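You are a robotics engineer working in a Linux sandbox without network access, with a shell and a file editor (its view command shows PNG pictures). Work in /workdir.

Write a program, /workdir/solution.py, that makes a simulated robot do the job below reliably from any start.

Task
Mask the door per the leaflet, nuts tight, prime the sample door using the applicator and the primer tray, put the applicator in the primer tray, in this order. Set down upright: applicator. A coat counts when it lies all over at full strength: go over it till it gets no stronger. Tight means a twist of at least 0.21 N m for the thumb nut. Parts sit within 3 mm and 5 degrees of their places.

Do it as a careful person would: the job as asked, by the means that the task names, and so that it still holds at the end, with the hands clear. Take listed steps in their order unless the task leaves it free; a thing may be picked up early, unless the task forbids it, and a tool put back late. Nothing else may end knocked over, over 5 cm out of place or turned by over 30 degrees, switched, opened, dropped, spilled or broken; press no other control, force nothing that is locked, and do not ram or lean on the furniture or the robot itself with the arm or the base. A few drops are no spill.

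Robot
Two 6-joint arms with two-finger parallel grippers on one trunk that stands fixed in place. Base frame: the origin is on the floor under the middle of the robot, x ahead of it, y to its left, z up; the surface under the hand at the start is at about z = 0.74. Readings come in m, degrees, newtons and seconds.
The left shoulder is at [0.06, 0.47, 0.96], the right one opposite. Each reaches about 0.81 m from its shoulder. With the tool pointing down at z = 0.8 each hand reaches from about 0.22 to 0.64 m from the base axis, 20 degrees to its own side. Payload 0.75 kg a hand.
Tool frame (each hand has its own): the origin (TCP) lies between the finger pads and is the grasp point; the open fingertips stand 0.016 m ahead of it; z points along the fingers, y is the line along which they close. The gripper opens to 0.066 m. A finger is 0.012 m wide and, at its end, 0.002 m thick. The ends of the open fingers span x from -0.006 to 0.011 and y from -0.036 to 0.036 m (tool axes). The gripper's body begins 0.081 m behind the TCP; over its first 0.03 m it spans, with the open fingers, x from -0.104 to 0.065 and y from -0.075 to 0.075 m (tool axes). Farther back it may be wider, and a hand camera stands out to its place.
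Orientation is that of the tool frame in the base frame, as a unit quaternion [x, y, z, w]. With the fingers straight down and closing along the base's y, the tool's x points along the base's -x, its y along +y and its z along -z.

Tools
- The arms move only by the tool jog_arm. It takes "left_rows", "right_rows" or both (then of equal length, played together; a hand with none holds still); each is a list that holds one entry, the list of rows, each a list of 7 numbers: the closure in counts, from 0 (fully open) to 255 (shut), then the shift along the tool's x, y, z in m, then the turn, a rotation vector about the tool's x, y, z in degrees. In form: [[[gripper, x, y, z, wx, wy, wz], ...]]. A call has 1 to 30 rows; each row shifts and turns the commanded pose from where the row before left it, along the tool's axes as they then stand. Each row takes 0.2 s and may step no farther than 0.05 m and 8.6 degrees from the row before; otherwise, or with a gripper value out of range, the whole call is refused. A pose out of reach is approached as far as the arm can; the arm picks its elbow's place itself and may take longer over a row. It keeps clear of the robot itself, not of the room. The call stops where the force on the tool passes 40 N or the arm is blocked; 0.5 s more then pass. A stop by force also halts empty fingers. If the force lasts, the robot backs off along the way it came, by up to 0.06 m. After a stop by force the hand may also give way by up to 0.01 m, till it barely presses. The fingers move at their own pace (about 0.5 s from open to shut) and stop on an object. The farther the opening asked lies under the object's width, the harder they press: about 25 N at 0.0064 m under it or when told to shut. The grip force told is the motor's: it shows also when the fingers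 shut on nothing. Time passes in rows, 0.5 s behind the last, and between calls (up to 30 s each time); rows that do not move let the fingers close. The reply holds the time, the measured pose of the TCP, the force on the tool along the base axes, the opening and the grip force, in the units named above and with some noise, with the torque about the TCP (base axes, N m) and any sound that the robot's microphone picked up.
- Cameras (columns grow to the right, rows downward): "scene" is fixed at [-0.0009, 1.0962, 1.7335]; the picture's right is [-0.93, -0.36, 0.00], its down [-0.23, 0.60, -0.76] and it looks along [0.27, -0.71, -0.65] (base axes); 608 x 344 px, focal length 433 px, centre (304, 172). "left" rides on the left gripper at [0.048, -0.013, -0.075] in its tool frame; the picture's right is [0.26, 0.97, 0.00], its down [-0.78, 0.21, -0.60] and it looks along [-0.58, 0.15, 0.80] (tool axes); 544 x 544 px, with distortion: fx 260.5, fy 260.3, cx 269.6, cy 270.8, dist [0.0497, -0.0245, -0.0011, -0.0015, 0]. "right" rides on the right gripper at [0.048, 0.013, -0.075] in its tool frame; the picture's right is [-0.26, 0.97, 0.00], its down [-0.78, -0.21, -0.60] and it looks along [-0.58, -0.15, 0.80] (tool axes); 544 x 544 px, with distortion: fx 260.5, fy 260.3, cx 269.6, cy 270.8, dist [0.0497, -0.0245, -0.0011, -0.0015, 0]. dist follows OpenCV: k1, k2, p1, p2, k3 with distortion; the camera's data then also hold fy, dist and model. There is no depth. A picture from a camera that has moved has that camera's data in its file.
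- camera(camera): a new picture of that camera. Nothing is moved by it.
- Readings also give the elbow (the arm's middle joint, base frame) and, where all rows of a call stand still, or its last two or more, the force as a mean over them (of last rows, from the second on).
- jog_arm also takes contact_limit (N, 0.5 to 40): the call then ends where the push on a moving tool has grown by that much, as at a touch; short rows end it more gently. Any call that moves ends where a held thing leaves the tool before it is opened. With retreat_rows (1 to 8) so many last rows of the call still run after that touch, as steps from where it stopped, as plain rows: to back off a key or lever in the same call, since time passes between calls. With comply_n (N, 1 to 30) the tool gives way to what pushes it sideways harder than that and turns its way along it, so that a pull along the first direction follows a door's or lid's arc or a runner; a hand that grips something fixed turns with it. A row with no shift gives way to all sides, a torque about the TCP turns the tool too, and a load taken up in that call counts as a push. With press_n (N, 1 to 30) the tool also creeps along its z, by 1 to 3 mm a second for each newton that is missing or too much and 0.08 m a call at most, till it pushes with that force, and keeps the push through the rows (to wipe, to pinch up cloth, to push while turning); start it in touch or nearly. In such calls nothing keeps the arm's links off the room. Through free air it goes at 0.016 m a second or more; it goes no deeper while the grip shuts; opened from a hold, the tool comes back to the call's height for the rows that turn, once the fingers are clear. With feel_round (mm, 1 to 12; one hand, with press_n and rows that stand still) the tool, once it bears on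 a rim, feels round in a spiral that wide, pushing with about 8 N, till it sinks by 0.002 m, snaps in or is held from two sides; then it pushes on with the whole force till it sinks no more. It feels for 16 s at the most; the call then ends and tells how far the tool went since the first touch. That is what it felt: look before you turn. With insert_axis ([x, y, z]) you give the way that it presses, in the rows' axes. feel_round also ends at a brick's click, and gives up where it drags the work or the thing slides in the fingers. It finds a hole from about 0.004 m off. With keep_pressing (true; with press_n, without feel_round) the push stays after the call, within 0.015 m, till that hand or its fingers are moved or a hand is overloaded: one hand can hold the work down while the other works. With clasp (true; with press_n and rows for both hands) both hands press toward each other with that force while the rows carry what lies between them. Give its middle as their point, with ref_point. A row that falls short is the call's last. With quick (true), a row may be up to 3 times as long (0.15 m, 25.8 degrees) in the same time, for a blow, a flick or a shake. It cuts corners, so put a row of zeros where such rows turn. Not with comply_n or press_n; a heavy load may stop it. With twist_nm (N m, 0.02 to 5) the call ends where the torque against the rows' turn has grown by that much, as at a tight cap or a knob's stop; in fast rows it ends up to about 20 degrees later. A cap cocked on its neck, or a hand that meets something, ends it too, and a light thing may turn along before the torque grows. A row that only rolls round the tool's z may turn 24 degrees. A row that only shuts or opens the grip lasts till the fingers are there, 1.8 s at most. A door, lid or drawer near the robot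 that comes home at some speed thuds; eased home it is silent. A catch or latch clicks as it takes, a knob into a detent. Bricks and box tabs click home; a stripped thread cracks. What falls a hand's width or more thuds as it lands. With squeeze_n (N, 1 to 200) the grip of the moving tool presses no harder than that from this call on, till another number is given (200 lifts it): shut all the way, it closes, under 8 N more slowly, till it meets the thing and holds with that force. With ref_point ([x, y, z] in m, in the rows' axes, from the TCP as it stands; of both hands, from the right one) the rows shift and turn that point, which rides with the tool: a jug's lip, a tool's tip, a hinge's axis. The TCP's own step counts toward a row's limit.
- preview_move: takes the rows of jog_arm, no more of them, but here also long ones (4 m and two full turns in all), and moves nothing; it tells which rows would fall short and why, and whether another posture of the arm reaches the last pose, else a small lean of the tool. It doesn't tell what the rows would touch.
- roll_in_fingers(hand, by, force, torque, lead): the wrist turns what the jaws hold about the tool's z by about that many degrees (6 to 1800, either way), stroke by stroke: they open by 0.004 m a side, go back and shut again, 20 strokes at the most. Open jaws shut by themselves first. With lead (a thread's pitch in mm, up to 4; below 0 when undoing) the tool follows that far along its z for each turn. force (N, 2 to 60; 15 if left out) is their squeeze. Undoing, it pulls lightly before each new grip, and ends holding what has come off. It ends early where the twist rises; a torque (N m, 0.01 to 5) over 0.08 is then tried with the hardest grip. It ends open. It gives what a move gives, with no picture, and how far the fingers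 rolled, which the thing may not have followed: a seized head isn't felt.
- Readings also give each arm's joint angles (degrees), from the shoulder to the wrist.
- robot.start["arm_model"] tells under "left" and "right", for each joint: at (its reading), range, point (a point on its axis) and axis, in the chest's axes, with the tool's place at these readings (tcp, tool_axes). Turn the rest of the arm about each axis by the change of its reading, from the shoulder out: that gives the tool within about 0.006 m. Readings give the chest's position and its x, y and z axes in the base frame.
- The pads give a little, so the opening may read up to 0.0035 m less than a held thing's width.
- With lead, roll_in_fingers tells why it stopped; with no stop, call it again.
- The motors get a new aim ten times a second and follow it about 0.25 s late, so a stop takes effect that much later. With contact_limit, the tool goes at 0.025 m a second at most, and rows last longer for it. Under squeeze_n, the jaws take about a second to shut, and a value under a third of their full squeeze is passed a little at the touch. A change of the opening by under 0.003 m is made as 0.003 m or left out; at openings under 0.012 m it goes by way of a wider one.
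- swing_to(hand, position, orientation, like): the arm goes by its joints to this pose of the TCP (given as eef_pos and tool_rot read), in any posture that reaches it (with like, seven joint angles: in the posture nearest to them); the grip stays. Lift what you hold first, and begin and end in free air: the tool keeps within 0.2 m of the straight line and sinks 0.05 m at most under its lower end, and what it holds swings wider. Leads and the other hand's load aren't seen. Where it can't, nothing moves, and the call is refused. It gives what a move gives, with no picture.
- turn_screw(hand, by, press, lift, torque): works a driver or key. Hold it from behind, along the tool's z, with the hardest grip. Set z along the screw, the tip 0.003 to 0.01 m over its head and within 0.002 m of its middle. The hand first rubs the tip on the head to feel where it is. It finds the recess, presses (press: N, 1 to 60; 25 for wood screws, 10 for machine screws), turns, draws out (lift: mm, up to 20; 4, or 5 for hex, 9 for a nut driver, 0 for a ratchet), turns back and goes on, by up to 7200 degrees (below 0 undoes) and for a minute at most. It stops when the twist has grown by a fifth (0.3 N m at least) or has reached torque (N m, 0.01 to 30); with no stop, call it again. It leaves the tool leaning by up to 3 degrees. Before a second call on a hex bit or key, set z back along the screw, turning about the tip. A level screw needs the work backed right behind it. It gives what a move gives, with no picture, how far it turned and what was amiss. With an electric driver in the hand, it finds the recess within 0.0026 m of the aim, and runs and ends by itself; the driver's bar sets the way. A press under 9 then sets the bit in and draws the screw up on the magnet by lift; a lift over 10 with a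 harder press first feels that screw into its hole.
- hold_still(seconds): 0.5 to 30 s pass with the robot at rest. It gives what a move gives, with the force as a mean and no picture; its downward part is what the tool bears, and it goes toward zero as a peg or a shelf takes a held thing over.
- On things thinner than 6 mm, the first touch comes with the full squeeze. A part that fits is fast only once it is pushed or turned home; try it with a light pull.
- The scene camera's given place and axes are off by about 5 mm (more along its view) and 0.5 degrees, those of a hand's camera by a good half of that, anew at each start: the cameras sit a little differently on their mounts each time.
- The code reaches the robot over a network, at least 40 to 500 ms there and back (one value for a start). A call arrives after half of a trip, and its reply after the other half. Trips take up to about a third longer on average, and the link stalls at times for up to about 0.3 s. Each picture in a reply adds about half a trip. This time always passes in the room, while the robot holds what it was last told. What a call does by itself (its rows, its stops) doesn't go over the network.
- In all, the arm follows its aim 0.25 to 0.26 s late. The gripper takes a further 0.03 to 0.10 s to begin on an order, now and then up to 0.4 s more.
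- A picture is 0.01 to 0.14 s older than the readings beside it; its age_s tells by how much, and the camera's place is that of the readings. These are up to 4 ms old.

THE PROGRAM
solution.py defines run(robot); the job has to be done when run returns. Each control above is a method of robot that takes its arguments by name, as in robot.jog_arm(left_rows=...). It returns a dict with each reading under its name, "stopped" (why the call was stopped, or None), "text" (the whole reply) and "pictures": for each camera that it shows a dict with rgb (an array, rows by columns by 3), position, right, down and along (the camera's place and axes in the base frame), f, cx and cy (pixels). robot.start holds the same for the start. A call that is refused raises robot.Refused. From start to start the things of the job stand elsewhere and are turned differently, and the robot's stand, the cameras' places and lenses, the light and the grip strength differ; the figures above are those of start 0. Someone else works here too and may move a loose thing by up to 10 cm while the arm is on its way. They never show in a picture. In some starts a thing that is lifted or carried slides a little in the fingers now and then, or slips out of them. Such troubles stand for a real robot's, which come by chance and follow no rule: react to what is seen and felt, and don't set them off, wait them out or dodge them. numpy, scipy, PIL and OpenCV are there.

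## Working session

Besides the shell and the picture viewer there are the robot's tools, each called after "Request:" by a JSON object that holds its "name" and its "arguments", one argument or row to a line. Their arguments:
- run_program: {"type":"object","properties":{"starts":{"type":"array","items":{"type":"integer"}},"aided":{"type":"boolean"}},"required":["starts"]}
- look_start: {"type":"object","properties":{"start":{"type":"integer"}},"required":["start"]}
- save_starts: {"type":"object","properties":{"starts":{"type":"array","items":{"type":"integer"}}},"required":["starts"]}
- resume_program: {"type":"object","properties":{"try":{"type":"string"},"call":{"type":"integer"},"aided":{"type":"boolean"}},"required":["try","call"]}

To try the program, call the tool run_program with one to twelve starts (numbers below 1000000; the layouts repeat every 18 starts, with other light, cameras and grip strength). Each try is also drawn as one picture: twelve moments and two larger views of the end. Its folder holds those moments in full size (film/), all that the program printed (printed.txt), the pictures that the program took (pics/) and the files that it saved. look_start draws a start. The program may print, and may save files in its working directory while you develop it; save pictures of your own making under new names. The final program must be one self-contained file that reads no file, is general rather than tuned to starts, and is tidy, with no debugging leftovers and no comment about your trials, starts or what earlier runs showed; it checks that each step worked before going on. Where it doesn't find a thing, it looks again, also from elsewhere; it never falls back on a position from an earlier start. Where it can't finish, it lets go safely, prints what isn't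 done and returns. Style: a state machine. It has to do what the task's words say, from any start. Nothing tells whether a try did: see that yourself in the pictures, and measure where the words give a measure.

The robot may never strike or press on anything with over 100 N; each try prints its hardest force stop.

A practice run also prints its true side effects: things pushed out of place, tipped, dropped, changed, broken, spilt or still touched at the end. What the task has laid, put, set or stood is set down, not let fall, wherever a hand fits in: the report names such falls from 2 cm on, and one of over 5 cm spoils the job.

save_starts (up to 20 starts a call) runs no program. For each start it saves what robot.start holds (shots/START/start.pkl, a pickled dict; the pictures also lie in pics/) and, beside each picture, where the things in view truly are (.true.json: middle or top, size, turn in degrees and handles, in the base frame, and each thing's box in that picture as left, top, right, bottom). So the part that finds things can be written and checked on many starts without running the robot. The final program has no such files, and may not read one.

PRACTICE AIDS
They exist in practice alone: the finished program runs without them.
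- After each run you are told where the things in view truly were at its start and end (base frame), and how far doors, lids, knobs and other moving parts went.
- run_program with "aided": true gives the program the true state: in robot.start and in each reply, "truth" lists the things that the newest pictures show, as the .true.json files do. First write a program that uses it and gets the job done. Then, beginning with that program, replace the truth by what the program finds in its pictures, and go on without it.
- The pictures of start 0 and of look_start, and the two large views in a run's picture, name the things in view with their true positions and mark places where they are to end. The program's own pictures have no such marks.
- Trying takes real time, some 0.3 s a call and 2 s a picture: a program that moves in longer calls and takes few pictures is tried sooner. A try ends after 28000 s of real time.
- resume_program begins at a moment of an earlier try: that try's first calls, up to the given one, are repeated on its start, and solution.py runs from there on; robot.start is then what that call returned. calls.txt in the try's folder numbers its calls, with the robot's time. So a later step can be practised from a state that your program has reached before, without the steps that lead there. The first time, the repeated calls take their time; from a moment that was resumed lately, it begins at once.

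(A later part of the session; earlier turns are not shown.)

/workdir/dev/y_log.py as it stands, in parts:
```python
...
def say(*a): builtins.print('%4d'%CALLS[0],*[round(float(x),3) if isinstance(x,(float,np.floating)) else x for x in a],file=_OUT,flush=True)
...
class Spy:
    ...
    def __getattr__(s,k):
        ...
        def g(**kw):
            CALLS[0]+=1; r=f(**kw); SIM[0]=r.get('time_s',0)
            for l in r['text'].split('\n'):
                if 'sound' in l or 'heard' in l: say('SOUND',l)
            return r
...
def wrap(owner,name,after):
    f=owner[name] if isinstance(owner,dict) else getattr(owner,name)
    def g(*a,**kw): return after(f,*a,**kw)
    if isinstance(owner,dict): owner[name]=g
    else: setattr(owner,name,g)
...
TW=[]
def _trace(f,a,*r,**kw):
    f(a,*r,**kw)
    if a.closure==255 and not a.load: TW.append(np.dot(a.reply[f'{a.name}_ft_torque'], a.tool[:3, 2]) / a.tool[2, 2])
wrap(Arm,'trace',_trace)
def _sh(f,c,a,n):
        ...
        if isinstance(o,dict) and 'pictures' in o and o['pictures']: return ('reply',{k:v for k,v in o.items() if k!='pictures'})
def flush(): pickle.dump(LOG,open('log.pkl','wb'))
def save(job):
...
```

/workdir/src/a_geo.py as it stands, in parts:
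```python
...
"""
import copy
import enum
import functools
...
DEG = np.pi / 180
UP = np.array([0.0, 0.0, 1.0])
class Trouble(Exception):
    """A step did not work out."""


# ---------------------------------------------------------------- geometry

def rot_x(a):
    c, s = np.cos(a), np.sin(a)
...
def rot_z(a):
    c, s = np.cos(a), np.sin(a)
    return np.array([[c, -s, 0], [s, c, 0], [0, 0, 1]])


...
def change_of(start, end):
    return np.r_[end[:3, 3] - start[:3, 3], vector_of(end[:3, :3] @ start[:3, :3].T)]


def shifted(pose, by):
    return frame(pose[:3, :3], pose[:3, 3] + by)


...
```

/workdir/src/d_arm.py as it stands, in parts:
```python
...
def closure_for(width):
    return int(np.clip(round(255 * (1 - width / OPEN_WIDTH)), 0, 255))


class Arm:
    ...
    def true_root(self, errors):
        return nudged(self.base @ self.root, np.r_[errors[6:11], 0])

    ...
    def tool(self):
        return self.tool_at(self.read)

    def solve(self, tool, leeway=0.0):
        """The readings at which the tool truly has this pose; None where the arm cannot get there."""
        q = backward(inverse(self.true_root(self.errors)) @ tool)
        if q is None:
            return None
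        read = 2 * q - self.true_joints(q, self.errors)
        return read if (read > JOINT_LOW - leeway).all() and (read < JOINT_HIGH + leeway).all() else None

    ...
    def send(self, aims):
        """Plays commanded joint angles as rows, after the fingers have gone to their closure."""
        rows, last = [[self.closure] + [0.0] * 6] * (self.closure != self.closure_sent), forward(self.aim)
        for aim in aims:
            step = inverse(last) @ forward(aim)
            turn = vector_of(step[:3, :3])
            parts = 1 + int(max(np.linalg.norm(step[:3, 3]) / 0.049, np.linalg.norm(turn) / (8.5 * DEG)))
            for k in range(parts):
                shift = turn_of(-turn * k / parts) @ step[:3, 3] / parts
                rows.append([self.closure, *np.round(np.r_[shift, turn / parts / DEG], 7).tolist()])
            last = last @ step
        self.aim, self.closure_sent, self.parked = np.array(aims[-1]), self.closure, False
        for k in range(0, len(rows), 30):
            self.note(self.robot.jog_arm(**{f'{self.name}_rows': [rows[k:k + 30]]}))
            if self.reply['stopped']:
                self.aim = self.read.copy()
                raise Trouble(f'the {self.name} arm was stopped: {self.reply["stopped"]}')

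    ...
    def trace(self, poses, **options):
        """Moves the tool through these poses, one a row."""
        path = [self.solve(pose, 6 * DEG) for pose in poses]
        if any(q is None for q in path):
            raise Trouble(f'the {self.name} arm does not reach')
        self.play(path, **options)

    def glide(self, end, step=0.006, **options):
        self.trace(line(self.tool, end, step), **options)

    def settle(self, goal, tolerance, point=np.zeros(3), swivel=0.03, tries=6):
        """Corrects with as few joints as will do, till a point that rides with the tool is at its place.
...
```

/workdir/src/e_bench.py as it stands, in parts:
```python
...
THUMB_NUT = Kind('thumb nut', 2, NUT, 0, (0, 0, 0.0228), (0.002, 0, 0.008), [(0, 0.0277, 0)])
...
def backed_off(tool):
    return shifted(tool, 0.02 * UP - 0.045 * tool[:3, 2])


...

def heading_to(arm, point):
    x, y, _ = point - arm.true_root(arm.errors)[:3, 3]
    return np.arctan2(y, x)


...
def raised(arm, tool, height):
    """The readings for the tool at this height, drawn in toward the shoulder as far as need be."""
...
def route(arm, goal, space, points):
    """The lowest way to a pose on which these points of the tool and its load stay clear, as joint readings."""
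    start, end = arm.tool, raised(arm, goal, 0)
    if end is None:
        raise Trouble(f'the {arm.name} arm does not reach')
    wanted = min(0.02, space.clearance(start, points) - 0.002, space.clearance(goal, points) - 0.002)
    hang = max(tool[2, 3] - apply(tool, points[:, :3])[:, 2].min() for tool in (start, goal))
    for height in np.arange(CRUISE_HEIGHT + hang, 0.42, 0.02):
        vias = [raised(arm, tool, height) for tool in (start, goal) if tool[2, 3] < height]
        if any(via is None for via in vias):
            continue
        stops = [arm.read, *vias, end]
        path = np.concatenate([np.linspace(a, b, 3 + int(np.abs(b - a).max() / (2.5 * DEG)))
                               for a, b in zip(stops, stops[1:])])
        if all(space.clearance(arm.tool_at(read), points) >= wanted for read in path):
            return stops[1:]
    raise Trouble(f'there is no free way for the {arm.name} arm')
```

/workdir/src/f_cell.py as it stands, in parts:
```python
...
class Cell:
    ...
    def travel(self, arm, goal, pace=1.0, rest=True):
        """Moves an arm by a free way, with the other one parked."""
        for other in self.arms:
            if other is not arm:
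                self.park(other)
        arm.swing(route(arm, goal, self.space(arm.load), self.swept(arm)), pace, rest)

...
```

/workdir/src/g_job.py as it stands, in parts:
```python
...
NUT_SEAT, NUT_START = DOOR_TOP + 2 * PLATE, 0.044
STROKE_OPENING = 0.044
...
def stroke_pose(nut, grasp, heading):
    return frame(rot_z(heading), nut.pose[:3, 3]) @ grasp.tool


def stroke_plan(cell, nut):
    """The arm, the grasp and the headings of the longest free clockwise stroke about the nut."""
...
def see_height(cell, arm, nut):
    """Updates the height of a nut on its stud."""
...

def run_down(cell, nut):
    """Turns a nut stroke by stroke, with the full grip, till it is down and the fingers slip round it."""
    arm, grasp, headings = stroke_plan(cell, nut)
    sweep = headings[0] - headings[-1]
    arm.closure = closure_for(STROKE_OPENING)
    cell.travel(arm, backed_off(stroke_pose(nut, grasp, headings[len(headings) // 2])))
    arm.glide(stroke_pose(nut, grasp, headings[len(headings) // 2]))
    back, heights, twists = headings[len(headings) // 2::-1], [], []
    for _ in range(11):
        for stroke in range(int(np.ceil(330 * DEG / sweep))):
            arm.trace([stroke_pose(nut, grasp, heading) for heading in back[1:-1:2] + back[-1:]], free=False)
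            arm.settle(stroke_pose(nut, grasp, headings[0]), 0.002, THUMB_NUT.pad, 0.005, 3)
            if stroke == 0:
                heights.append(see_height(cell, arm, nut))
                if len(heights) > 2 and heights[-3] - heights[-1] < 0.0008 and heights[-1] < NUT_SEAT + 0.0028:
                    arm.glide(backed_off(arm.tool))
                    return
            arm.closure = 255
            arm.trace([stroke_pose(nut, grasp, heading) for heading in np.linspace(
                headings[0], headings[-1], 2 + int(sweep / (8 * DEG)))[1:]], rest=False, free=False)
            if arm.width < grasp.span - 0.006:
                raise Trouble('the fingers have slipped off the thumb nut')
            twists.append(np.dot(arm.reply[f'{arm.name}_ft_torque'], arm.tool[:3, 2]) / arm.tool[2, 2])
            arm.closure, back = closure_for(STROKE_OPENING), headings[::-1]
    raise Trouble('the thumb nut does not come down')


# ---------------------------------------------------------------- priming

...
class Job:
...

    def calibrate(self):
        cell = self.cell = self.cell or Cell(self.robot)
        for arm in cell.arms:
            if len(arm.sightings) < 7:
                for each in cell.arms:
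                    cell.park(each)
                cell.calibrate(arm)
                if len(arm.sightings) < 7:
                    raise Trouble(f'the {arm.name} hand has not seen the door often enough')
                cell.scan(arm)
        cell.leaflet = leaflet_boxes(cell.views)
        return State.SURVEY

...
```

View /workdir/runs/022_start15/film.png

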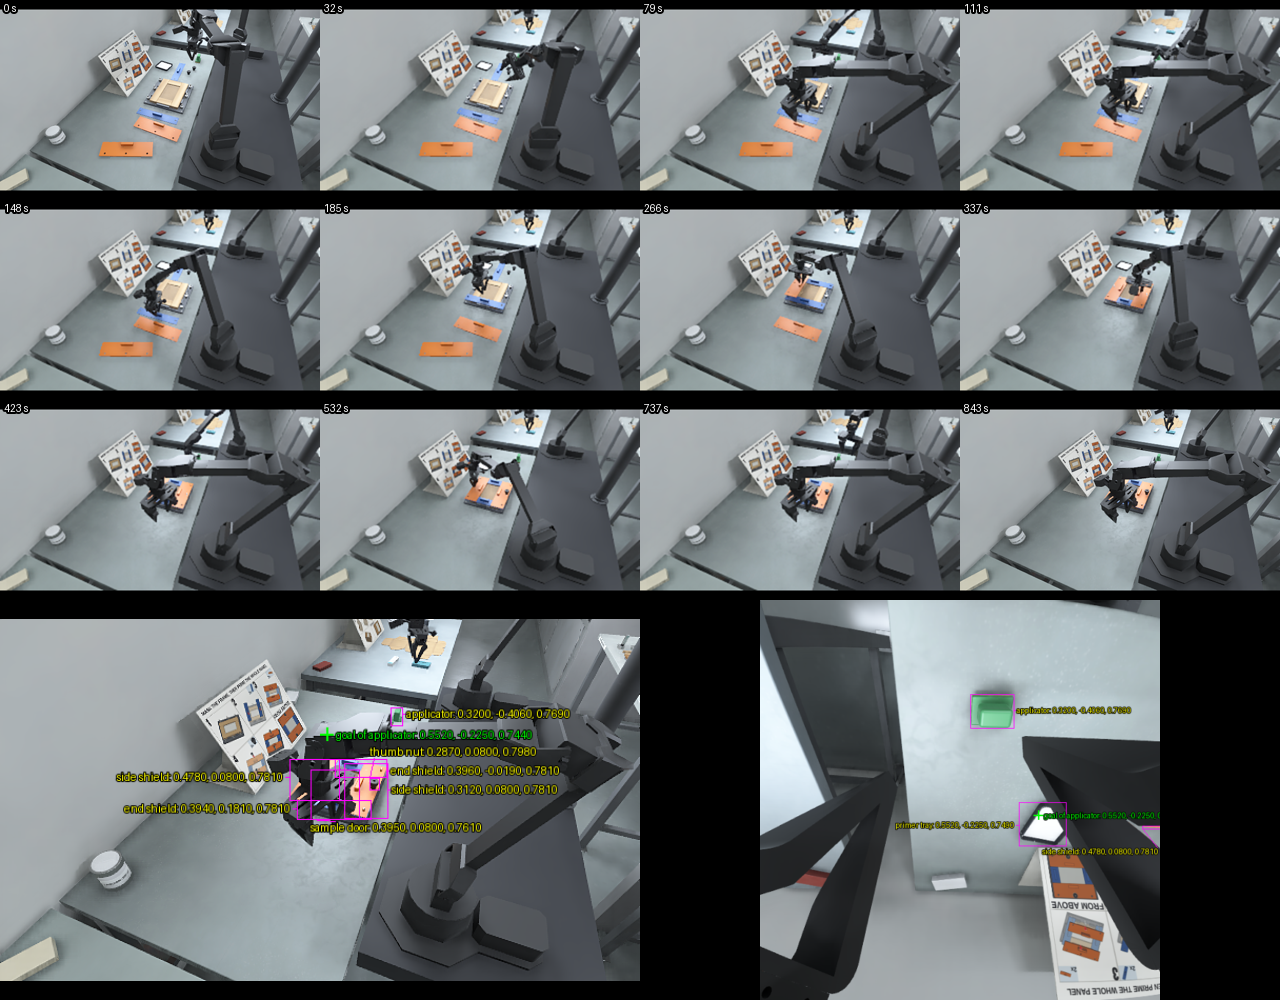

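```bash
cd /workdir; python - <<'E'
import re
def sub(f,a,b,n=1):
    s=open(f).read(); assert s.count(a)>=1,(f,a); open(f,'w').write(s.replace(a,b) if n==0 else s.replace(a,b,n))
sub('src/a_geo.py','''    """A step did not work out."""
''','''    """A step did not work out."""


class Stopped(Trouble):
    """A move was cut short."""
''')
sub('src/d_arm.py','''                raise Trouble(f'the {self.name} arm was stopped''','''                raise Stopped(f'the {self.name} arm was stopped''')
sub('src/d_arm.py','''    def calibrate(self):
''','''    def bearing(self, point):
        """The heading from the shoulder to a point."""
        x, y, _ = point - self.true_root(self.errors)[:3, 3]
        return np.arctan2(y, x)

    def nearest(self, tool, leeway):
        """The readings for this pose, drawn in toward the shoulder as far as need be."""
        inward = -rot_z(self.bearing(tool[:3, 3]))[:, 0]
        reads = (self.solve(shifted(tool, pull * inward), leeway) for pull in 0.001 * np.arange(11) ** 2)
        return next((read for read in reads if read is not None), None)

    def calibrate(self):
''')
sub('src/d_arm.py','path = [self.solve(pose, 6 * DEG) for pose in poses]','path = [self.nearest(pose, 6 * DEG) for pose in poses]')
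s=open('src/e_bench.py').read()
s=re.sub(r"def heading_to\(arm, point\):\n.*?\n\n\n","",s,1,flags=re.S)
s=re.sub(r"def raised\(arm, tool, height\):\n.*?return None\n\n\n","",s,1,flags=re.S)
s=s.replace("start, end = arm.tool, raised(arm, goal, 0)","start, end = arm.tool, arm.nearest(goal, 4 * DEG)")
s=s.replace("vias = [raised(arm, tool, height) for tool in (start, goal) if tool[2, 3] < height]","vias = [arm.nearest(shifted(tool, (height - tool[2, 3]) * UP), 4 * DEG) for tool in (start, goal) if tool[2, 3] < height]")
open('src/e_bench.py','w').write(s)
for f in ('src/e_bench.py','src/f_cell.py','src/g_job.py'):
    s=open(f).read(); s=s.replace('heading_to(arm, ','arm.bearing('); open(f,'w').write(s)
s=open('src/g_job.py').read()
i=s.index('def run_down'); j=s.index('# ---------------------------------------------------------------- priming')
s=s[:i]+'''def stroke(arm, nut, grasp, headings):
    """Grips the nut and turns it through the headings; gives the twist at their end, nothing if cut short."""
    arm.closure, twist = 255, 0.0
    with contextlib.suppress(Stopped):
        arm.trace([stroke_pose(nut, grasp, heading) for heading in np.linspace(
            headings[0], headings[-1], 2 + int((headings[0] - headings[-1]) / (8 * DEG)))[1:]], rest=False, free=False)
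        twist = np.dot(arm.reply[f'{arm.name}_ft_torque'], arm.tool[:3, 2]) / arm.tool[2, 2]
    if arm.width < grasp.span - 0.006:
        raise Trouble('the fingers have slipped off the thumb nut')
    arm.closure = closure_for(STROKE_OPENING)
    return twist


def swivel(arm, nut, grasp, headings, goal):
    """Turns the open hand round the nut to one of the headings."""
    now = np.argmin([np.linalg.norm(change_of(stroke_pose(nut, grasp, heading), arm.tool)) for heading in headings])
    count = 1 + int(abs(goal - headings[now]) / (8 * DEG))
    arm.trace([stroke_pose(nut, grasp, heading) for heading in np.linspace(headings[now], goal, count + 1)[1:]], free=False)


def run_down(cell, nut):
    """Turns a nut stroke by stroke, with the full grip, till it is down and the fingers slip round it."""
    arm, grasp, headings = stroke_plan(cell, nut)
    middle, count = np.mean(headings), int(np.ceil(330 * DEG / np.ptp(headings)))
    arm.closure = closure_for(STROKE_OPENING)
    cell.travel(arm, backed_off(stroke_pose(nut, grasp, middle)))
    arm.glide(stroke_pose(nut, grasp, middle))
    heights, twists = [], []
    for k in range(11 * count):
        swivel(arm, nut, grasp, headings, headings[0])
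        arm.settle(stroke_pose(nut, grasp, headings[0]), 0.002, THUMB_NUT.pad, 0.005, 3)
        if k % count == 0:
            heights.append(see_height(cell, arm, nut))
        twists.append(stroke(arm, nut, grasp, headings))
        stays = len(heights) > 2 and heights[-3] - heights[-1] < 0.0008
        if stays and heights[-1] < NUT_SEAT + 0.0028 and twists[-1]:
            swivel(arm, nut, grasp, headings, middle)
            arm.glide(backed_off(arm.tool))
            return
    raise Trouble('the thumb nut does not come down')


'''+s[j:]
open('src/g_job.py','w').write(s)
sub('src/a_geo.py','import copy\n','import contextlib\nimport copy\n')
s=open('dev/y_log.py').read()
s=s.replace("CALLS[0]+=1; r=f(**kw); SIM[0]=r.get('time_s',0)","CALLS[0]+=1; r=f(**kw); SIM[0]=r.get('time_s',SIM[0])\n            if k!='camera': REP.append(dict({q:v for q,v in r.items() if q not in('pictures','text')},n=CALLS[0],kw=kw))\n            if r.get('stopped'): say('STOP',r['stopped'][:90],[r[a+'_contact_force'] for a in('left','right') if a+'_rows' in kw])")
s=s.replace("LOG=[];","LOG=[]; REP=[];").replace("def flush(): pickle.dump(LOG,open('log.pkl','wb'))","def flush(): pickle.dump(LOG,open('log.pkl','wb')); pickle.dump(REP,open('rep.pkl','wb'))")
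s=s.replace("""def _trace(f,a,*r,**kw):
    f(a,*r,**kw)
    if a.closure==255 and not a.load: TW.append(np.dot(a.reply[f'{a.name}_ft_torque'], a.tool[:3, 2]) / a.tool[2, 2])
wrap(Arm,'trace',_trace)""","""def _stroke(f,a,*r):
    t=f(a,*r); TW.append(t); return t
wrap(G,'stroke',_stroke)""")
open('dev/y_log.py','w').write(s)
E
grep -n "heading_to\|raised" src/*.py dev/p2.py; dev/mk2.sh src/[a-g]_*.py dev/y_log.py; python -m pyflakes solution.py 2>&1 | head
```

```text
python3.13: No module named pyflakes
<stdin>:28: DeprecationWarning: 'count' is passed as positional argument
<stdin>:29: DeprecationWarning: 'count' is passed as positional argument
```

Request:
{"name": "run_program", "arguments": {
  "starts": [15,0]
}}

```text
start 15: the program did not end by itself; ended at 1258 s after 425 calls; force stops 2, the hardest at 48 N; side effects: mask pad is still touched; picture: runs/023_start15/film.png
truly, at the start (base frame, m): end shield middle [0.401, 0.278, 0.75], turned -89.0 degrees; side shield middle [0.366, 0.363, 0.751], turned -2.0 degrees; end shield middle [0.424, -0.202, 0.75], turned 2.0 degrees; side shield middle [0.455, 0.532, 0.751], turned 21.0 degrees; thumb nut middle [0.32, -0.265, 0.754], turned -144.0 degrees; thumb nut middle [0.344, -0.195, 0.754], turned -19.0 degrees; applicator middle [0.32, -0.406, 0.769], turned 94.0 degrees; sample door middle [0.395, 0.08, 0.761], turned -90.0 degrees; primer tray middle [0.552, -0.225, 0.749], turned 170.0 degrees; mask tray top [0.552, -0.225, 0.744], turned 170.0 degrees
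truly, at the end (base frame, m): end shield middle [0.395, 0.181, 0.781], turned -90.0 degrees; side shield middle [0.312, 0.08, 0.781], turned 90.0 degrees; end shield middle [0.396, -0.019, 0.781], turned 90.0 degrees; side shield middle [0.478, 0.081, 0.781], turned -90.0 degrees; thumb nut middle [0.287, 0.08, 0.79], turned -169.0 degrees; thumb nut middle [0.503, 0.08, 0.79], turned 10.0 degrees; applicator middle [0.395, 0.08, 0.795], turned -89.0 degrees; sample door middle [0.395, 0.08, 0.761], turned -90.0 degrees; leaflet middle [0.735, -0.009, 0.873], turned -90.0 degrees
mount: the right arm was stopped: stopped in row 17 (right hand): the force on the tool passed its limit at 40 N (the readings are from after the stop); the commanded pose is now the measured one
tighten: the fingers have slipped off the thumb nut

start 0: the simulator could not run this start; take another
```

```bash
cd /workdir; ls runs/023* runs/024* 2>/dev/null; cat runs/023_start15/out.txt | tail -n +2; tail -5 runs/023_start15/printed.txt
```

```text
runs/023_start0:
log.pkl
out.txt
pics
printed.txt
rep.pkl
solution.py
state_0060.pkl
state_0082.pkl
state_0106.pkl
state_0123.pkl
state_0157.pkl
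state_0181.pkl
state_0214.pkl
state_0225.pkl
state_0259.pkl
state_0285.pkl
state_0311.pkl
state_0334.pkl
state_0478.pkl
state_0544.pkl
state_0563.pkl

runs/023_start15:
calls.txt
film
film.png
log.pkl
out.txt
pics
printed.txt
rep.pkl
solution.py
state_0059.pkl
state_0080.pkl
state_0104.pkl
state_0126.pkl
state_0144.pkl
state_0159.pkl
state_0168.pkl
state_0185.pkl
state_0207.pkl
state_0236.pkl
state_0307.pkl
state_0358.pkl
state_0360.pkl
state_0377.pkl
state_0401.pkl
state_0421.pkl
  59 == SURVEY real 102 cpu 19 sim 121
  59 stock missing [] side  60 452 0 21 | side  -28 283 0 -2 | end s 29 -283 0 91 | end s 6 198 0 0 | appli -74 -487 0 93 | prime 158 -306 -1 169 | thumb -51 -275 0 0 | thumb -74 -345 0 0
  59 == MOUNT real 111 cpu 28 sim 121
  59 take end shield left lean -7 head 0 at [  6.72 198.04  -0.14] 1
  62   check end shield [ 0.04 -0.04 -0.11 -0.07  0.02 -0.02] 157 1.00 1.00
  64   check end shield [-0.04  0.06  0.19 -0.11 -0.08 -0.02] 95 0.95 1.00
  67   hold [-0.83  1.59  0.04  0.02  0.34 -0.25] True 57 0.98 -1.00 w 0.013 at [  7.56 199.38  28.75]
  67   miss [-1.29 -0.97  1.76  0.05 -0.4   0.1 ] grip 32.5
  70   hold [ 0.56 -0.02  0.06  0.02 -0.17  0.02] True 58 1.00 -1.00 w 0.013 at [ -1.86 100.32  50.2 ]
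  74   hold [ 0.06  0.01 -0.03  0.04 -0.01 -0.08] True 57 0.98 -1.00 w 0.013 at [  0.04 100.89  40.23]
  76   hold [ 0.3   0.   -0.01  0.    0.39 -0.01] True 57 0.83 -1.00 w 0.013 at [  0.72 100.57  30.42]
  76   release at [  0.72 100.57  30.42]
  80   sits True [0.69 0.86 0.72 0.69 0.84 0.29] 145 0.92 -1.00
  80 == MOUNT real 152 cpu 29 sim 176
  80 take end shield right lean -7 head 0 at [  29.37 -283.13   -0.18] 92
  83   check end shield [-0.16  0.22  0.53 -0.16  0.01 -0.03] 158 1.00 1.00
  85   check end shield [-0.21 -0.11 -0.09  0.05  0.1   0.02] 95 0.98 1.00
  89   hold [-0.    0.43 -0.4   0.01  0.19 -0.12] True 55 1.00 -1.00 w 0.013 at [  27.1  -284.52   27.69]
  89   miss [ 0.94 -0.44 -0.49 -0.48 -0.54  0.38] grip 32.5
  92   hold [ 0.02  0.03 -0.18  0.01 -0.37 -0.09] True 53 0.96 -1.00 w 0.013 at [  -0.09 -101.54   50.3 ]
  96   unsettled [ 0.36 -1.28 -0.47  0.05  0.16 -0.04]
  98   hold [-0.   -0.03  0.02  0.01  0.05 -0.07] True 53 0.98 -1.00 w 0.013 at [   0.09 -100.97   39.21]
 100   hold [-0.01  0.02  0.04 -0.   -0.24  0.03] True 54 0.90 -1.00 w 0.013 at [   0.12 -100.87   30.71]
 100   release at [   0.12 -100.87   30.71]
 104   sits True [0.87 0.05 0.34 0.87 0.15 1.05] 141 0.92 -1.00
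 104 == MOUNT real 201 cpu 30 sim 232
 104 take side shield left lean 7 head 0 at [ 60.89 452.67  -0.61] 21
 107   check side shield [-0.5  -0.12  1.57 -0.31  0.07 -0.08] 160 0.92 1.00
 109   check side shield [ 0.25 -0.16 -0.01 -0.24 -0.09  0.03] 106 0.86 1.00
 114   hold [ 1.05  0.97  0.01  0.   -0.11  0.06] True 51 0.88 -1.00 w 0.013 at [ 58.14 452.66  30.07]
 114   miss [ 0.69 -1.36 -0.35 -0.04  0.26  0.19] grip 33.0
 117   hold [ 0.05  0.09 -0.29 -0.33 -0.06 -0.07] True 42 0.74 -1.00 w 0.013 at [82.34 -0.19 50.98]
 120   hold [-0.15 -0.08  0.27  0.17  0.32  0.14] True 44 0.77 -1.00 w 0.013 at [83.11 -0.46 40.37]
 122   hold [ 0.12  0.05  0.03 -0.34 -0.01  0.01] True 43 0.77 -1.00 w 0.013 at [83.18 -0.55 31.02]
 122   release at [83.18 -0.55 31.02]
 126   sits True [-0.46  0.65  1.28 -0.61  0.65  1.68 -0.77  0.65  2.09] 105 0.60 -1.00
 126 == MOUNT real 245 cpu 32 sim 287
 126 take side shield left lean -14 head 0 at [-28.34 283.61  -0.03] -2
 128   check side shield [-0.2   0.09  0.71 -0.47  0.14 -0.07] 175 0.99 1.00
 130   check side shield [-0.18  0.06  0.04 -0.5   0.01 -0.02] 114 0.95 1.00
 133   hold [-0.04  2.05  0.2  -0.12 -0.04 -0.07] True 61 0.95 -1.00 w 0.013 at [-29.68 285.23  29.22]
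 133   miss [-1.35 -1.41  1.92  0.46  0.15  0.13] grip 32.6
 136   hold [-0.33  0.07 -0.14 -0.13  0.12 -0.32] True 62 0.94 -1.00 w 0.013 at [-83.79  -0.21  50.38]
 138   hold [ 0.69  0.01 -0.1  -0.03  0.03 -0.06] True 62 0.97 -1.00 w 0.013 at [-85.62   0.28  42.51]
 140   hold [-0.26  0.11 -0.09 -0.22  0.06 -0.  ] True 60 0.95 -1.00 w 0.013 at [-84.52   0.    31.33]
 140   release at [-84.52   0.    31.33]
 144   sits True [0.6  0.37 1.79 0.58 0.37 1.55 0.57 0.37 1.3 ] 162 0.93 -1.00
 144 == MOUNT real 281 cpu 33 sim 333
 144 take thumb nut right lean 42 head 0 at [ -51.01 -275.37   -0.07] -40
 148   check thumb nut [ 0.09 -0.51  0.69  0.02  0.    0.  ] 50 1.00 1.00
 150   check thumb nut [ 0.05 -0.16  0.09  0.05  0.09 -0.  ] 44 0.85 1.00
 153   hold [-0.33  1.61  0.32 -0.04  0.7   0.04] True 33 0.87 -1.00 w 0.026 at [ -50.83 -276.64   28.61]
 153   miss [-1.01 -0.6   2.44  0.33 -0.79 -0.35] grip 33.2
 156   hold [ 0.23  0.04 -0.12 -0.02 -0.02  0.01] True 32 0.86 -1.00 w 0.026 at [109.2   -0.19  54.55]
 159 STOP stopped in row 17 (right hand): the force on the tool passed its limit at 40 N (the readin [[-9.0, -13.8, -0.2]]
 159 !! mount: the right arm was stopped: stopped in row 17 (right hand): the force on the tool passed its limit at 40 N (the readings are from after the stop); the commanded pose is now the measured one
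 159 == RECOVER real 316 cpu 35 sim 376
 161   hold [ 0.16 -0.01  0.1   0.    1.16 -0.01] True 33 0.87 -1.00 w 0.026 at [112.66   5.78  97.86]
 164   hold [ 0.1   0.08 -0.74  0.2  -2.36 -0.18] True 27 0.77 -1.00 w 0.026 at [ -50.63 -210.48   15.8 ]
 164 set_down [ -50. -210.    0.] -20
 165   release at [ -50.19 -209.05    1.35]
 168   check thumb nut [-0.24  0.13  0.38 -0.05  0.05  0.  ] 47 0.96 1.00
 168 == SURVEY real 337 cpu 36 sim 398
 185   check applicator [ 0.44 -0.15 -0.89 -0.14  0.09 -0.07] 71 0.97 0.79
 185   check primer tray [ 0.01 -0.21 -0.46 -0.04  0.17  0.02] 632 0.69 0.99
 185   check thumb nut [-0.67  0.11 -0.07 -0.03  0.07 -0.  ] 110 0.95 1.00
 185   check thumb nut [ 0.22 -0.18 -0.17 -0.03  0.04 -0.  ] 78 0.93 1.00
 185 stock missing [] appli -74 -487 -1 93 | prime 158 -306 -1 169 | thumb -51 -208 0 -20 | thumb -74 -345 0 0
 185 == MOUNT real 356 cpu 37 sim 422
 185 take thumb nut left lean 35 head 0 at [ -51.1  -208.8     0.31] -60
 188   check thumb nut [ 0.7  -0.61  0.45  0.06 -0.02 -0.  ] 48 1.00 1.00
 190   check thumb nut [-0.5   0.34  0.48  0.16  0.01 -0.  ] 44 0.88 1.00
 195   hold [-1.23  1.09  1.03  0.16  0.48 -0.09] True 34 0.97 -1.00 w 0.027 at [ -49.72 -207.48   25.37]
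 195   miss [-1.39 -1.01  0.94 -0.32 -2.25 -0.39] grip 32.7
 198   hold [ 0.13  0.01 -0.08  0.07 -0.26 -0.03] True 34 0.97 -1.00 w 0.027 at [108.85  -0.8   55.2 ]
 201   hold [ 0.21  0.01  0.18 -0.02  0.83  0.05] True 33 0.94 -1.00 w 0.027 at [108.28   0.52  44.5 ]
 203   hold [ 0.06  0.01 -0.12 -0.    0.13  0.03] True 33 0.94 -1.00 w 0.027 at [109.01   0.05  44.38]
 203   release at [109.01   0.05  44.38]
 207   sits True [ 1.28  0.18 -0.12] 47 0.96 -1.00
 207 == MOUNT real 395 cpu 40 sim 476
 207 take thumb nut right lean -21 head 0 at [ -74.55 -345.52   -0.4 ] 40
 210   check thumb nut [-0.72 -0.36  1.72 -0.01 -0.    0.  ] 32 1.00 1.00
 212   check thumb nut [-0.1  -0.12 -0.25 -0.01 -0.08 -0.  ] 38 1.00 1.00
 216   hold [-0.16  0.88 -0.46  0.26 -1.48  0.13] True 15 0.58 -1.00 w 0.027 at [ -75.66 -344.45   30.85]
 216   miss [-0.54 -0.82 -0.59  0.13  1.81  0.16] grip 33.6
 220   hold [-0.67 -0.03 -0.1  -0.03 -1.07  0.04] True 13 0.50 -1.00 w 0.027 at [-108.64   -2.29   54.65]
 223   hold [-0.08 -0.   -0.1   0.03 -0.56 -0.07] True 15 0.58 -1.00 w 0.027 at [-109.33    2.64   50.94]
 225   hold [-0.07 -0.    0.01  0.08 -0.12 -0.07] True 15 0.58 -1.00 w 0.027 at [-110.68    2.53   56.09]
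 230   hold [ 0.7   0.21  0.13 -0.09  0.58 -0.04] True 14 0.61 -1.00 w 0.026 at [-106.98    0.31   44.87]
 232   hold [-0.06  0.06  0.02 -0.15 -0.11 -0.07] True 15 0.65 -1.00 w 0.026 at [-106.85    0.39   44.84]
 232   release at [-106.85    0.39   44.84]
 236   sits True [-0.38  0.59  1.27] 35 0.92 -1.00
 236 == TIGHTEN real 445 cpu 43 sim 545
 236   strokes left 7 44 -126
 243   unsettled [-0.02  1.81 -0.16  0.16  0.16  0.13]
 244   twists [] height 43.947 [0.68 0.19] 39 0.89 -1.00
 249   twists [ 0.07 -0.03] height 43.102 [0.39 0.18] 42 0.98 -1.00
 254   twists [0.05 0.01] height 41.787 [0.34 0.26] 39 0.93 -1.00
 261   unsettled [-0.36 -2.43  2.48 -0.29  0.1   0.14]
 262   twists [0.07 0.03] height 40.341 [0.45 0.55] 40 0.93 -1.00
 271   twists [0.01 0.02] height 39.963 [0.37 0.12] 41 0.95 -1.00
 279   unsettled [-1.73 -1.79 -1.68 -0.25 -0.16 -0.05]
 280   twists [0.05 0.04] height 38.367 [0.48 0.11] 40 0.91 -1.00
 286   twists [-0.03 -0.02] height 37.16 [0.49 0.4 ] 39 0.91 -1.00
 291   twists [0.52 0.6 ] height 36.579 [0.33 0.44] 40 0.91 -1.00
 298   twists [0.56 0.59] height 36.357 [0.76 0.42] 40 0.91 -1.00
 304   twists [0.25 0.41] height 36.421 [0.62 0.31] 37 0.90 -1.00
 307 == TIGHTEN real 632 cpu 47 sim 850
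 307   strokes left 0 45 -165
 312   twists [0.34] height 44.343 [-0.12  0.29] 36 0.86 -1.00
 320   twists [ 0.04 -0.03] height 43.517 [-0.06  0.1 ] 39 0.91 -1.00
 328   twists [0.12 0.15] height 42.249 [0.13 0.23] 38 0.90 -1.00
 335   twists [0.14 0.09] height 40.74 [-0.1   0.11] 37 0.86 -1.00
 342   twists [-0.03  0.12] height 39.195 [-0.04  0.16] 37 0.86 -1.00
 349   twists [0.13 0.12] height 37.452 [0.04 0.23] 37 0.93 -1.00
 357   twists [-0.01  0.32] height 36.564 [-0.06  0.12] 35 0.81 -1.00
 358 STOP stopped in row 20 (left hand): the force on the tool passed its limit at 48 N (the reading [[-0.8, 2.4, 3.9]]
 358 !! tighten: the fingers have slipped off the thumb nut
 358 == RECOVER real 772 cpu 52 sim 1069
 360 == SURVEY real 774 cpu 52 sim 1075
 377   check applicator [ 0.19 -0.36 -0.33 -0.05  0.1   0.03] 70 0.95 0.79
 377   check primer tray [ 0.37 -0.03 -0.21  0.15 -0.21 -0.22] 546 0.67 0.99
 377 stock missing [] appli -74 -487 -2 93 | prime 158 -306 -2 169
 377 == TIGHTEN real 790 cpu 54 sim 1097
 377   strokes left 0 45 -165
 382   twists [] height 36.335 [-0.13  0.34] 35 0.83 -1.00
 390   twists [0.27 0.31] height 36.332 [-0.03  0.44] 36 0.84 -1.00
 398   twists [0.63 0.54] height 36.39 [0.06 0.45] 36 0.90 -1.00
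 401 == DIP real 848 cpu 57 sim 1198
 401 take applicator right lean 42 head 0 at [ -74.32 -487.79   -2.06] -86
 405   check applicator [-0.82 -1.84  1.17 -0.03 -0.46 -0.11] 71 0.81 1.00
 407   check applicator [-0.53  1.    1.55 -0.22  0.38 -0.03] 43 0.51 0.98
 410   hold [-1.83 -0.46  1.79  0.95 -3.44  0.28] True 51 0.75 -1.00 w 0.023 at [ -75.62 -490.28   29.72]
 410   miss [ 1.69 -0.73 -0.45  0.89  3.87  0.6 ] grip 32.9
 414   hold [ 0.06 -0.08  0.08  0.13 -0.12 -0.02] True 40 0.73 -1.00 w 0.023 at [ 157.67 -305.61   36.99]
 415   check primer tray [-1.16  0.45  2.44  0.13  0.    0.49] 53 0.55 1.00
 417   check primer tray [-0.14  0.53  0.06 -0.25  0.09 -0.07] 66 0.52 1.00
 421   hold [-0.15  0.02  0.02 -0.03 -0.45  0.01] True 37 0.73 -1.00 w 0.023 at [ 157.23 -306.64   42.42]
 421 == WIPE real 882 cpu 59 sim 1248
 424   hold [-0.13  0.09  0.41 -0.19 -0.37  0.12] True 43 0.68 -1.00 w 0.023 at [-0.19 -0.74 41.48]
mount: the right arm was stopped: stopped in row 17 (right hand): the force on the tool passed its limit at 40 N (the readings are from after the stop); the commanded pose is now the measured one
tighten: the fingers have slipped off the thumb nut
```

View /workdir/runs/023_start15/film.png

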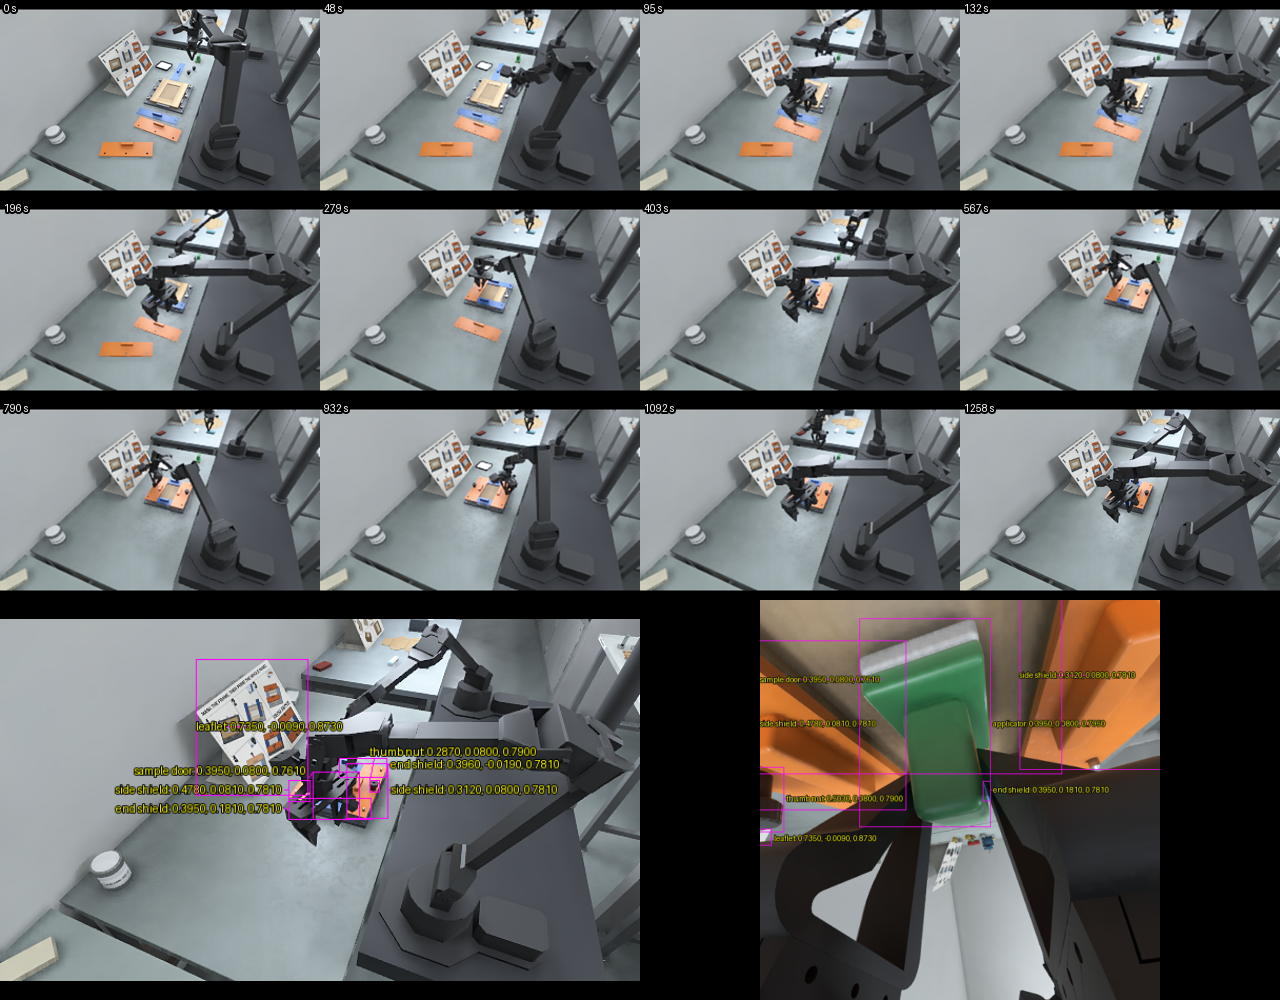

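```bash
cd /workdir; ls -la --time-style=full-iso runs/023_start0 runs/023_start15 | cut -c24-; cat runs/023_start0/printed.txt; tail -4 runs/023_start15/calls.txt; free -m; cat runs/023_start0/out.txt | grep -v "check\|  hold\|miss "
```

```text
nt     4096 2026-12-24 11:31:17.177939345 +0000 .
nt     4096 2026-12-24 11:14:01.117939345 +0000 ..
nt    36864 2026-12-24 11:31:29.025939345 +0000 .link
nt 14763323 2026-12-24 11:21:50.981939345 +0000 log.pkl
nt    12667 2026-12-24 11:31:27.477939345 +0000 out.txt
nt    12288 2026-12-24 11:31:27.308714456 +0000 pics
nt       98 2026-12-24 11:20:47.101939345 +0000 printed.txt
nt   289057 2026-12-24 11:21:50.996107897 +0000 rep.pkl
nt    82360 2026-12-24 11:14:01.125788746 +0000 solution.py
nt    23729 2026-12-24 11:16:07.509874812 +0000 state_0060.pkl
nt    24065 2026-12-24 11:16:48.877143300 +0000 state_0082.pkl
nt    24242 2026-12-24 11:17:37.537939345 +0000 state_0106.pkl
nt    24247 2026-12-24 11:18:13.273939345 +0000 state_0123.pkl
nt    24065 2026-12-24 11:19:00.566163613 +0000 state_0157.pkl
nt    24244 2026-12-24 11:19:45.841007809 +0000 state_0181.pkl
nt    24257 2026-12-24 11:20:47.137939345 +0000 state_0214.pkl
nt    24242 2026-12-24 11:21:08.177939345 +0000 state_0225.pkl
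nt    24065 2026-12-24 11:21:50.997939345 +0000 state_0259.pkl
nt    24246 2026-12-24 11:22:39.864597654 +0000 state_0285.pkl
nt    24250 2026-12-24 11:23:25.593026159 +0000 state_0311.pkl
nt    24255 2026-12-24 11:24:04.273939345 +0000 state_0334.pkl
nt    24263 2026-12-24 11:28:12.022005782 +0000 state_0478.pkl
nt    24259 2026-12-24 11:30:48.913957568 +0000 state_0544.pkl
nt    24267 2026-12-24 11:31:17.181869899 +0000 state_0563.pkl



nt     4096 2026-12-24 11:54:07.733939345 +0000 .
nt     4096 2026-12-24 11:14:01.117939345 +0000 ..
nt     8303 1970-01-01 00:00:00.000000000 +0000 calls.txt
nt     4096 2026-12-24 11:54:07.549939345 +0000 film
nt  1265851 1970-01-01 00:00:00.000000000 +0000 film.png
nt 19395252 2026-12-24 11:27:11.269939345 +0000 log.pkl
nt    10409 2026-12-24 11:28:49.013939345 +0000 out.txt
nt    12288 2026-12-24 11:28:48.873208683 +0000 pics
nt      248 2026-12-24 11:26:52.893939345 +0000 printed.txt
nt   549366 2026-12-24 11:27:11.283072243 +0000 rep.pkl
nt    82360 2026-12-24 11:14:00.232143601 +0000 solution.py
nt    22613 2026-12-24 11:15:51.973930424 +0000 state_0059.pkl
nt    22947 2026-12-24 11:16:33.877939345 +0000 state_0080.pkl
nt    23122 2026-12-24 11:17:22.241939345 +0000 state_0104.pkl
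nt    23119 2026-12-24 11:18:06.664110730 +0000 state_0126.pkl
nt    23125 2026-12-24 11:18:42.093939345 +0000 state_0144.pkl
nt    23525 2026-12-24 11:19:17.445939345 +0000 state_0159.pkl
nt    23206 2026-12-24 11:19:38.881939345 +0000 state_0168.pkl
nt    23116 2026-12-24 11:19:57.833939345 +0000 state_0185.pkl
nt    23281 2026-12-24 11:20:36.005222627 +0000 state_0207.pkl
nt    23294 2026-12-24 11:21:26.329939345 +0000 state_0236.pkl
nt    23286 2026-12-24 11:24:33.713939345 +0000 state_0307.pkl
nt    23615 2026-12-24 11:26:52.937939345 +0000 state_0358.pkl
nt    23290 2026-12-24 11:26:55.245939345 +0000 state_0360.pkl
nt    23119 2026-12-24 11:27:11.285939345 +0000 state_0377.pkl
nt    23289 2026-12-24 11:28:09.597939345 +0000 state_0401.pkl
nt    23304 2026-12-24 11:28:43.221153393 +0000 state_0421.pkl
mount: the side shield is not where it was
mount: the near side shield does not go onto its posts
422 1253.2 s jog_arm
423 1255.6 s jog_arm
424 1255.8 s camera
425 1257.8 s jog_arm
               total        used        free      shared  buff/cache   available
Mem:            3984         288        3755          13         128        3695
Swap:              0           0           0
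   0 == CALIBRATE real 0 cpu 1 sim 0
  60 == SURVEY real 117 cpu 21 sim 137
  60 stock missing [] side  -50 479 0 102 | side  -7 289 0 1 | end s 75 -218 0 6 | end s 48 183 0 173 | appli -160 -28 0 96 | prime -138 -265 -1 87 | thumb 27 -376 0 0 | thumb 113 -433 0 0
  60 == MOUNT real 125 cpu 30 sim 137
  60 take end shield left lean 21 head 0 at [ 48.2  183.49  -0.39] -6
  78   release at [  1.18 100.03  30.89]
  82   sits True [ 0.51 -0.02  0.96  0.51 -0.06  0.21] 137 0.93 -1.00
  82 == MOUNT real 167 cpu 31 sim 196
  82 take end shield right lean 14 head 0 at [  75.84 -218.46    0.33] 7
 102   release at [   0.18 -100.04   30.83]
 106   sits True [-0.44 -0.35  1.27 -0.45 -0.7   0.52] 138 0.92 -1.00
 106 == MOUNT real 215 cpu 33 sim 254
 106 take side shield left lean 42 head 0 at [ -7.77 289.63  -0.51] 2
 119 set_down [ 0.  0. 48.] -90
 120   release at [ 1.18 -1.26 49.64]
 123 !! mount: the side shield is not where it was
 123 == RECOVER real 251 cpu 34 sim 300
 123 == SURVEY real 251 cpu 34 sim 300
 140 stock missing ['applicator'] side  -50 479 0 102 | side  2 -1 47 -89 | thumb 28 -376 0 0 | thumb 114 -434 0 0 | prime -137 -344 -3 84
 157 stock missing [] side  -50 480 0 102 | side  2 -1 47 -89 | thumb 27 -376 0 0 | thumb 113 -433 0 0 | prime -137 -341 -3 84 | appli -161 -29 0 96
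 157 == MOUNT real 298 cpu 41 sim 354
 157 take side shield right lean -42 head 0 at [ 2.91 -1.84 47.9 ] -90
 173   unsettled [-0.45  0.93  1.84  0.09 -0.23  0.08]
 177   release at [83.76  0.16 30.58]
 181   sits True [0.7  0.84 0.61 0.7  0.84 1.12 0.7  0.85 1.64] 154 0.84 -1.00
 181 == MOUNT real 343 cpu 42 sim 413
 181 take side shield left lean -28 head 0 at [-50.28 480.1    0.7 ] 103
 214 !! mount: the near side shield does not go onto its posts
 214 == RECOVER real 405 cpu 45 sim 496
 221 set_down [-50. 260.   0.] -150
 222   release at [-49.06 259.84  -0.23]
 225 == SURVEY real 426 cpu 46 sim 528
 242 stock missing ['applicator'] side  -46 258 0 -150 | thumb 28 -376 0 0 | thumb 114 -434 0 0 | prime -138 -344 -4 84
 259 stock missing [] side  -46 258 0 -150 | thumb 27 -376 0 0 | thumb 113 -433 0 0 | prime -137 -340 -5 84 | appli -161 -29 0 97
 259 == MOUNT real 469 cpu 51 sim 582
 259 take side shield left lean -28 head 0 at [-46.73 258.74  -0.81] -150
 277   unsettled [-0.07  0.07 -0.91  0.76  0.83  0.08]
 281   release at [-82.62   1.26  30.51]
 285   sits True [ 0.42 -0.12  1.09  0.46 -0.12  0.96  0.51 -0.12  0.82] 179 0.88 -1.00
 285 == MOUNT real 518 cpu 52 sim 655
 285 take thumb nut right lean 42 head 0 at [  27.97 -376.25   -0.25] -60
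 303   unsettled [ 1.98  0.53 -0.75 -1.97  1.87 -0.25]
 307   release at [108.11   1.18  45.05]
 311   sits True [ 1.45  1.19 -0.69] 47 0.94 -1.00
 311 == MOUNT real 563 cpu 55 sim 723
 311 take thumb nut right lean 14 head 0 at [ 113.7  -433.87   -0.48] 40
 326   unsettled [ 0.62  0.13  1.53  0.67 -0.05 -0.25]
 330   release at [-106.84    1.2    44.15]
 334   sits True [0.3  0.71 0.48] 43 0.98 -1.00
 334 == TIGHTEN real 602 cpu 56 sim 779
 334   strokes right 42 65 15
 338   twists [] height 44.201 [-0.14  0.03] 41 0.79 -1.00
 356   twists [-0.23 -0.16 -0.19 -0.15 -0.18 -0.09 -0.18] height 43.106 [-0.    0.32] 43 0.83 -1.00
 371   twists [-0.13 -0.05 -0.12 -0.11 -0.18 -0.14 -0.14] height 41.944 [0.46 0.52] 44 0.85 -1.00
 386   twists [-0.13 -0.12 -0.1  -0.12 -0.12 -0.14 -0.25] height 40.567 [0.25 0.46] 42 0.81 -1.00
 403   twists [-0.05 -0.13 -0.2  -0.23 -0.11 -0.2  -0.13] height 39.332 [0.57 0.99] 45 0.87 -1.00
 421   twists [-0.13 -0.11 -0.15 -0.19 -0.18 -0.15 -0.18] height 37.939 [0.68 1.18] 44 0.85 -1.00
 436   unsettled [-0.34 -0.48 -0.84 -0.12  0.06  0.31]
 441   twists [-0.08 -0.32 -0.11 -0.25 -0.24 -0.13 -0.08] height 36.84 [0.72 1.32] 46 0.88 -1.00
 458   twists [-0.25  0.07  0.13  0.17  0.19  0.19  0.18] height 36.533 [0.63 0.96] 47 0.90 -1.00
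 475   twists [0.17 0.14 0.21 0.22 0.19 0.23 0.28] height 36.54 [0.72 1.01] 43 0.83 -1.00
 478 == TIGHTEN real 850 cpu 60 sim 1201
 478   strokes right 0 159 -51
 483   twists [0.27] height 44.136 [-0.02  0.69] 41 0.98 -1.00
 490   twists [0.1  0.14] height 42.773 [0.2 0.7] 40 0.93 -1.00
 498   twists [0.07 0.14] height 41.59 [0.22 0.67] 39 0.95 -1.00
 507   twists [0.04 0.04] height 40.081 [0.16 0.56] 39 0.93 -1.00
 515   twists [0.05 0.11] height 38.75 [0.17 0.53] 40 0.93 -1.00
 523   twists [0.   0.06] height 37.12 [0.15 0.77] 40 0.93 -1.00
 529   unsettled [ 0.86 -1.18 -2.25 -0.18 -0.17  0.14]
 534   twists [0.38 0.43] height 36.623 [-0.04  0.76] 38 0.88 -1.00
 541   twists [0.45 0.43] height 36.712 [0.29 0.53] 40 0.93 -1.00
 544 == DIP real 1007 cpu 66 sim 1470
 544 take applicator right lean 42 head 90 at [-161.06  -29.35    0.65] -83
 563 == WIPE real 1035 cpu 69 sim 1511
```

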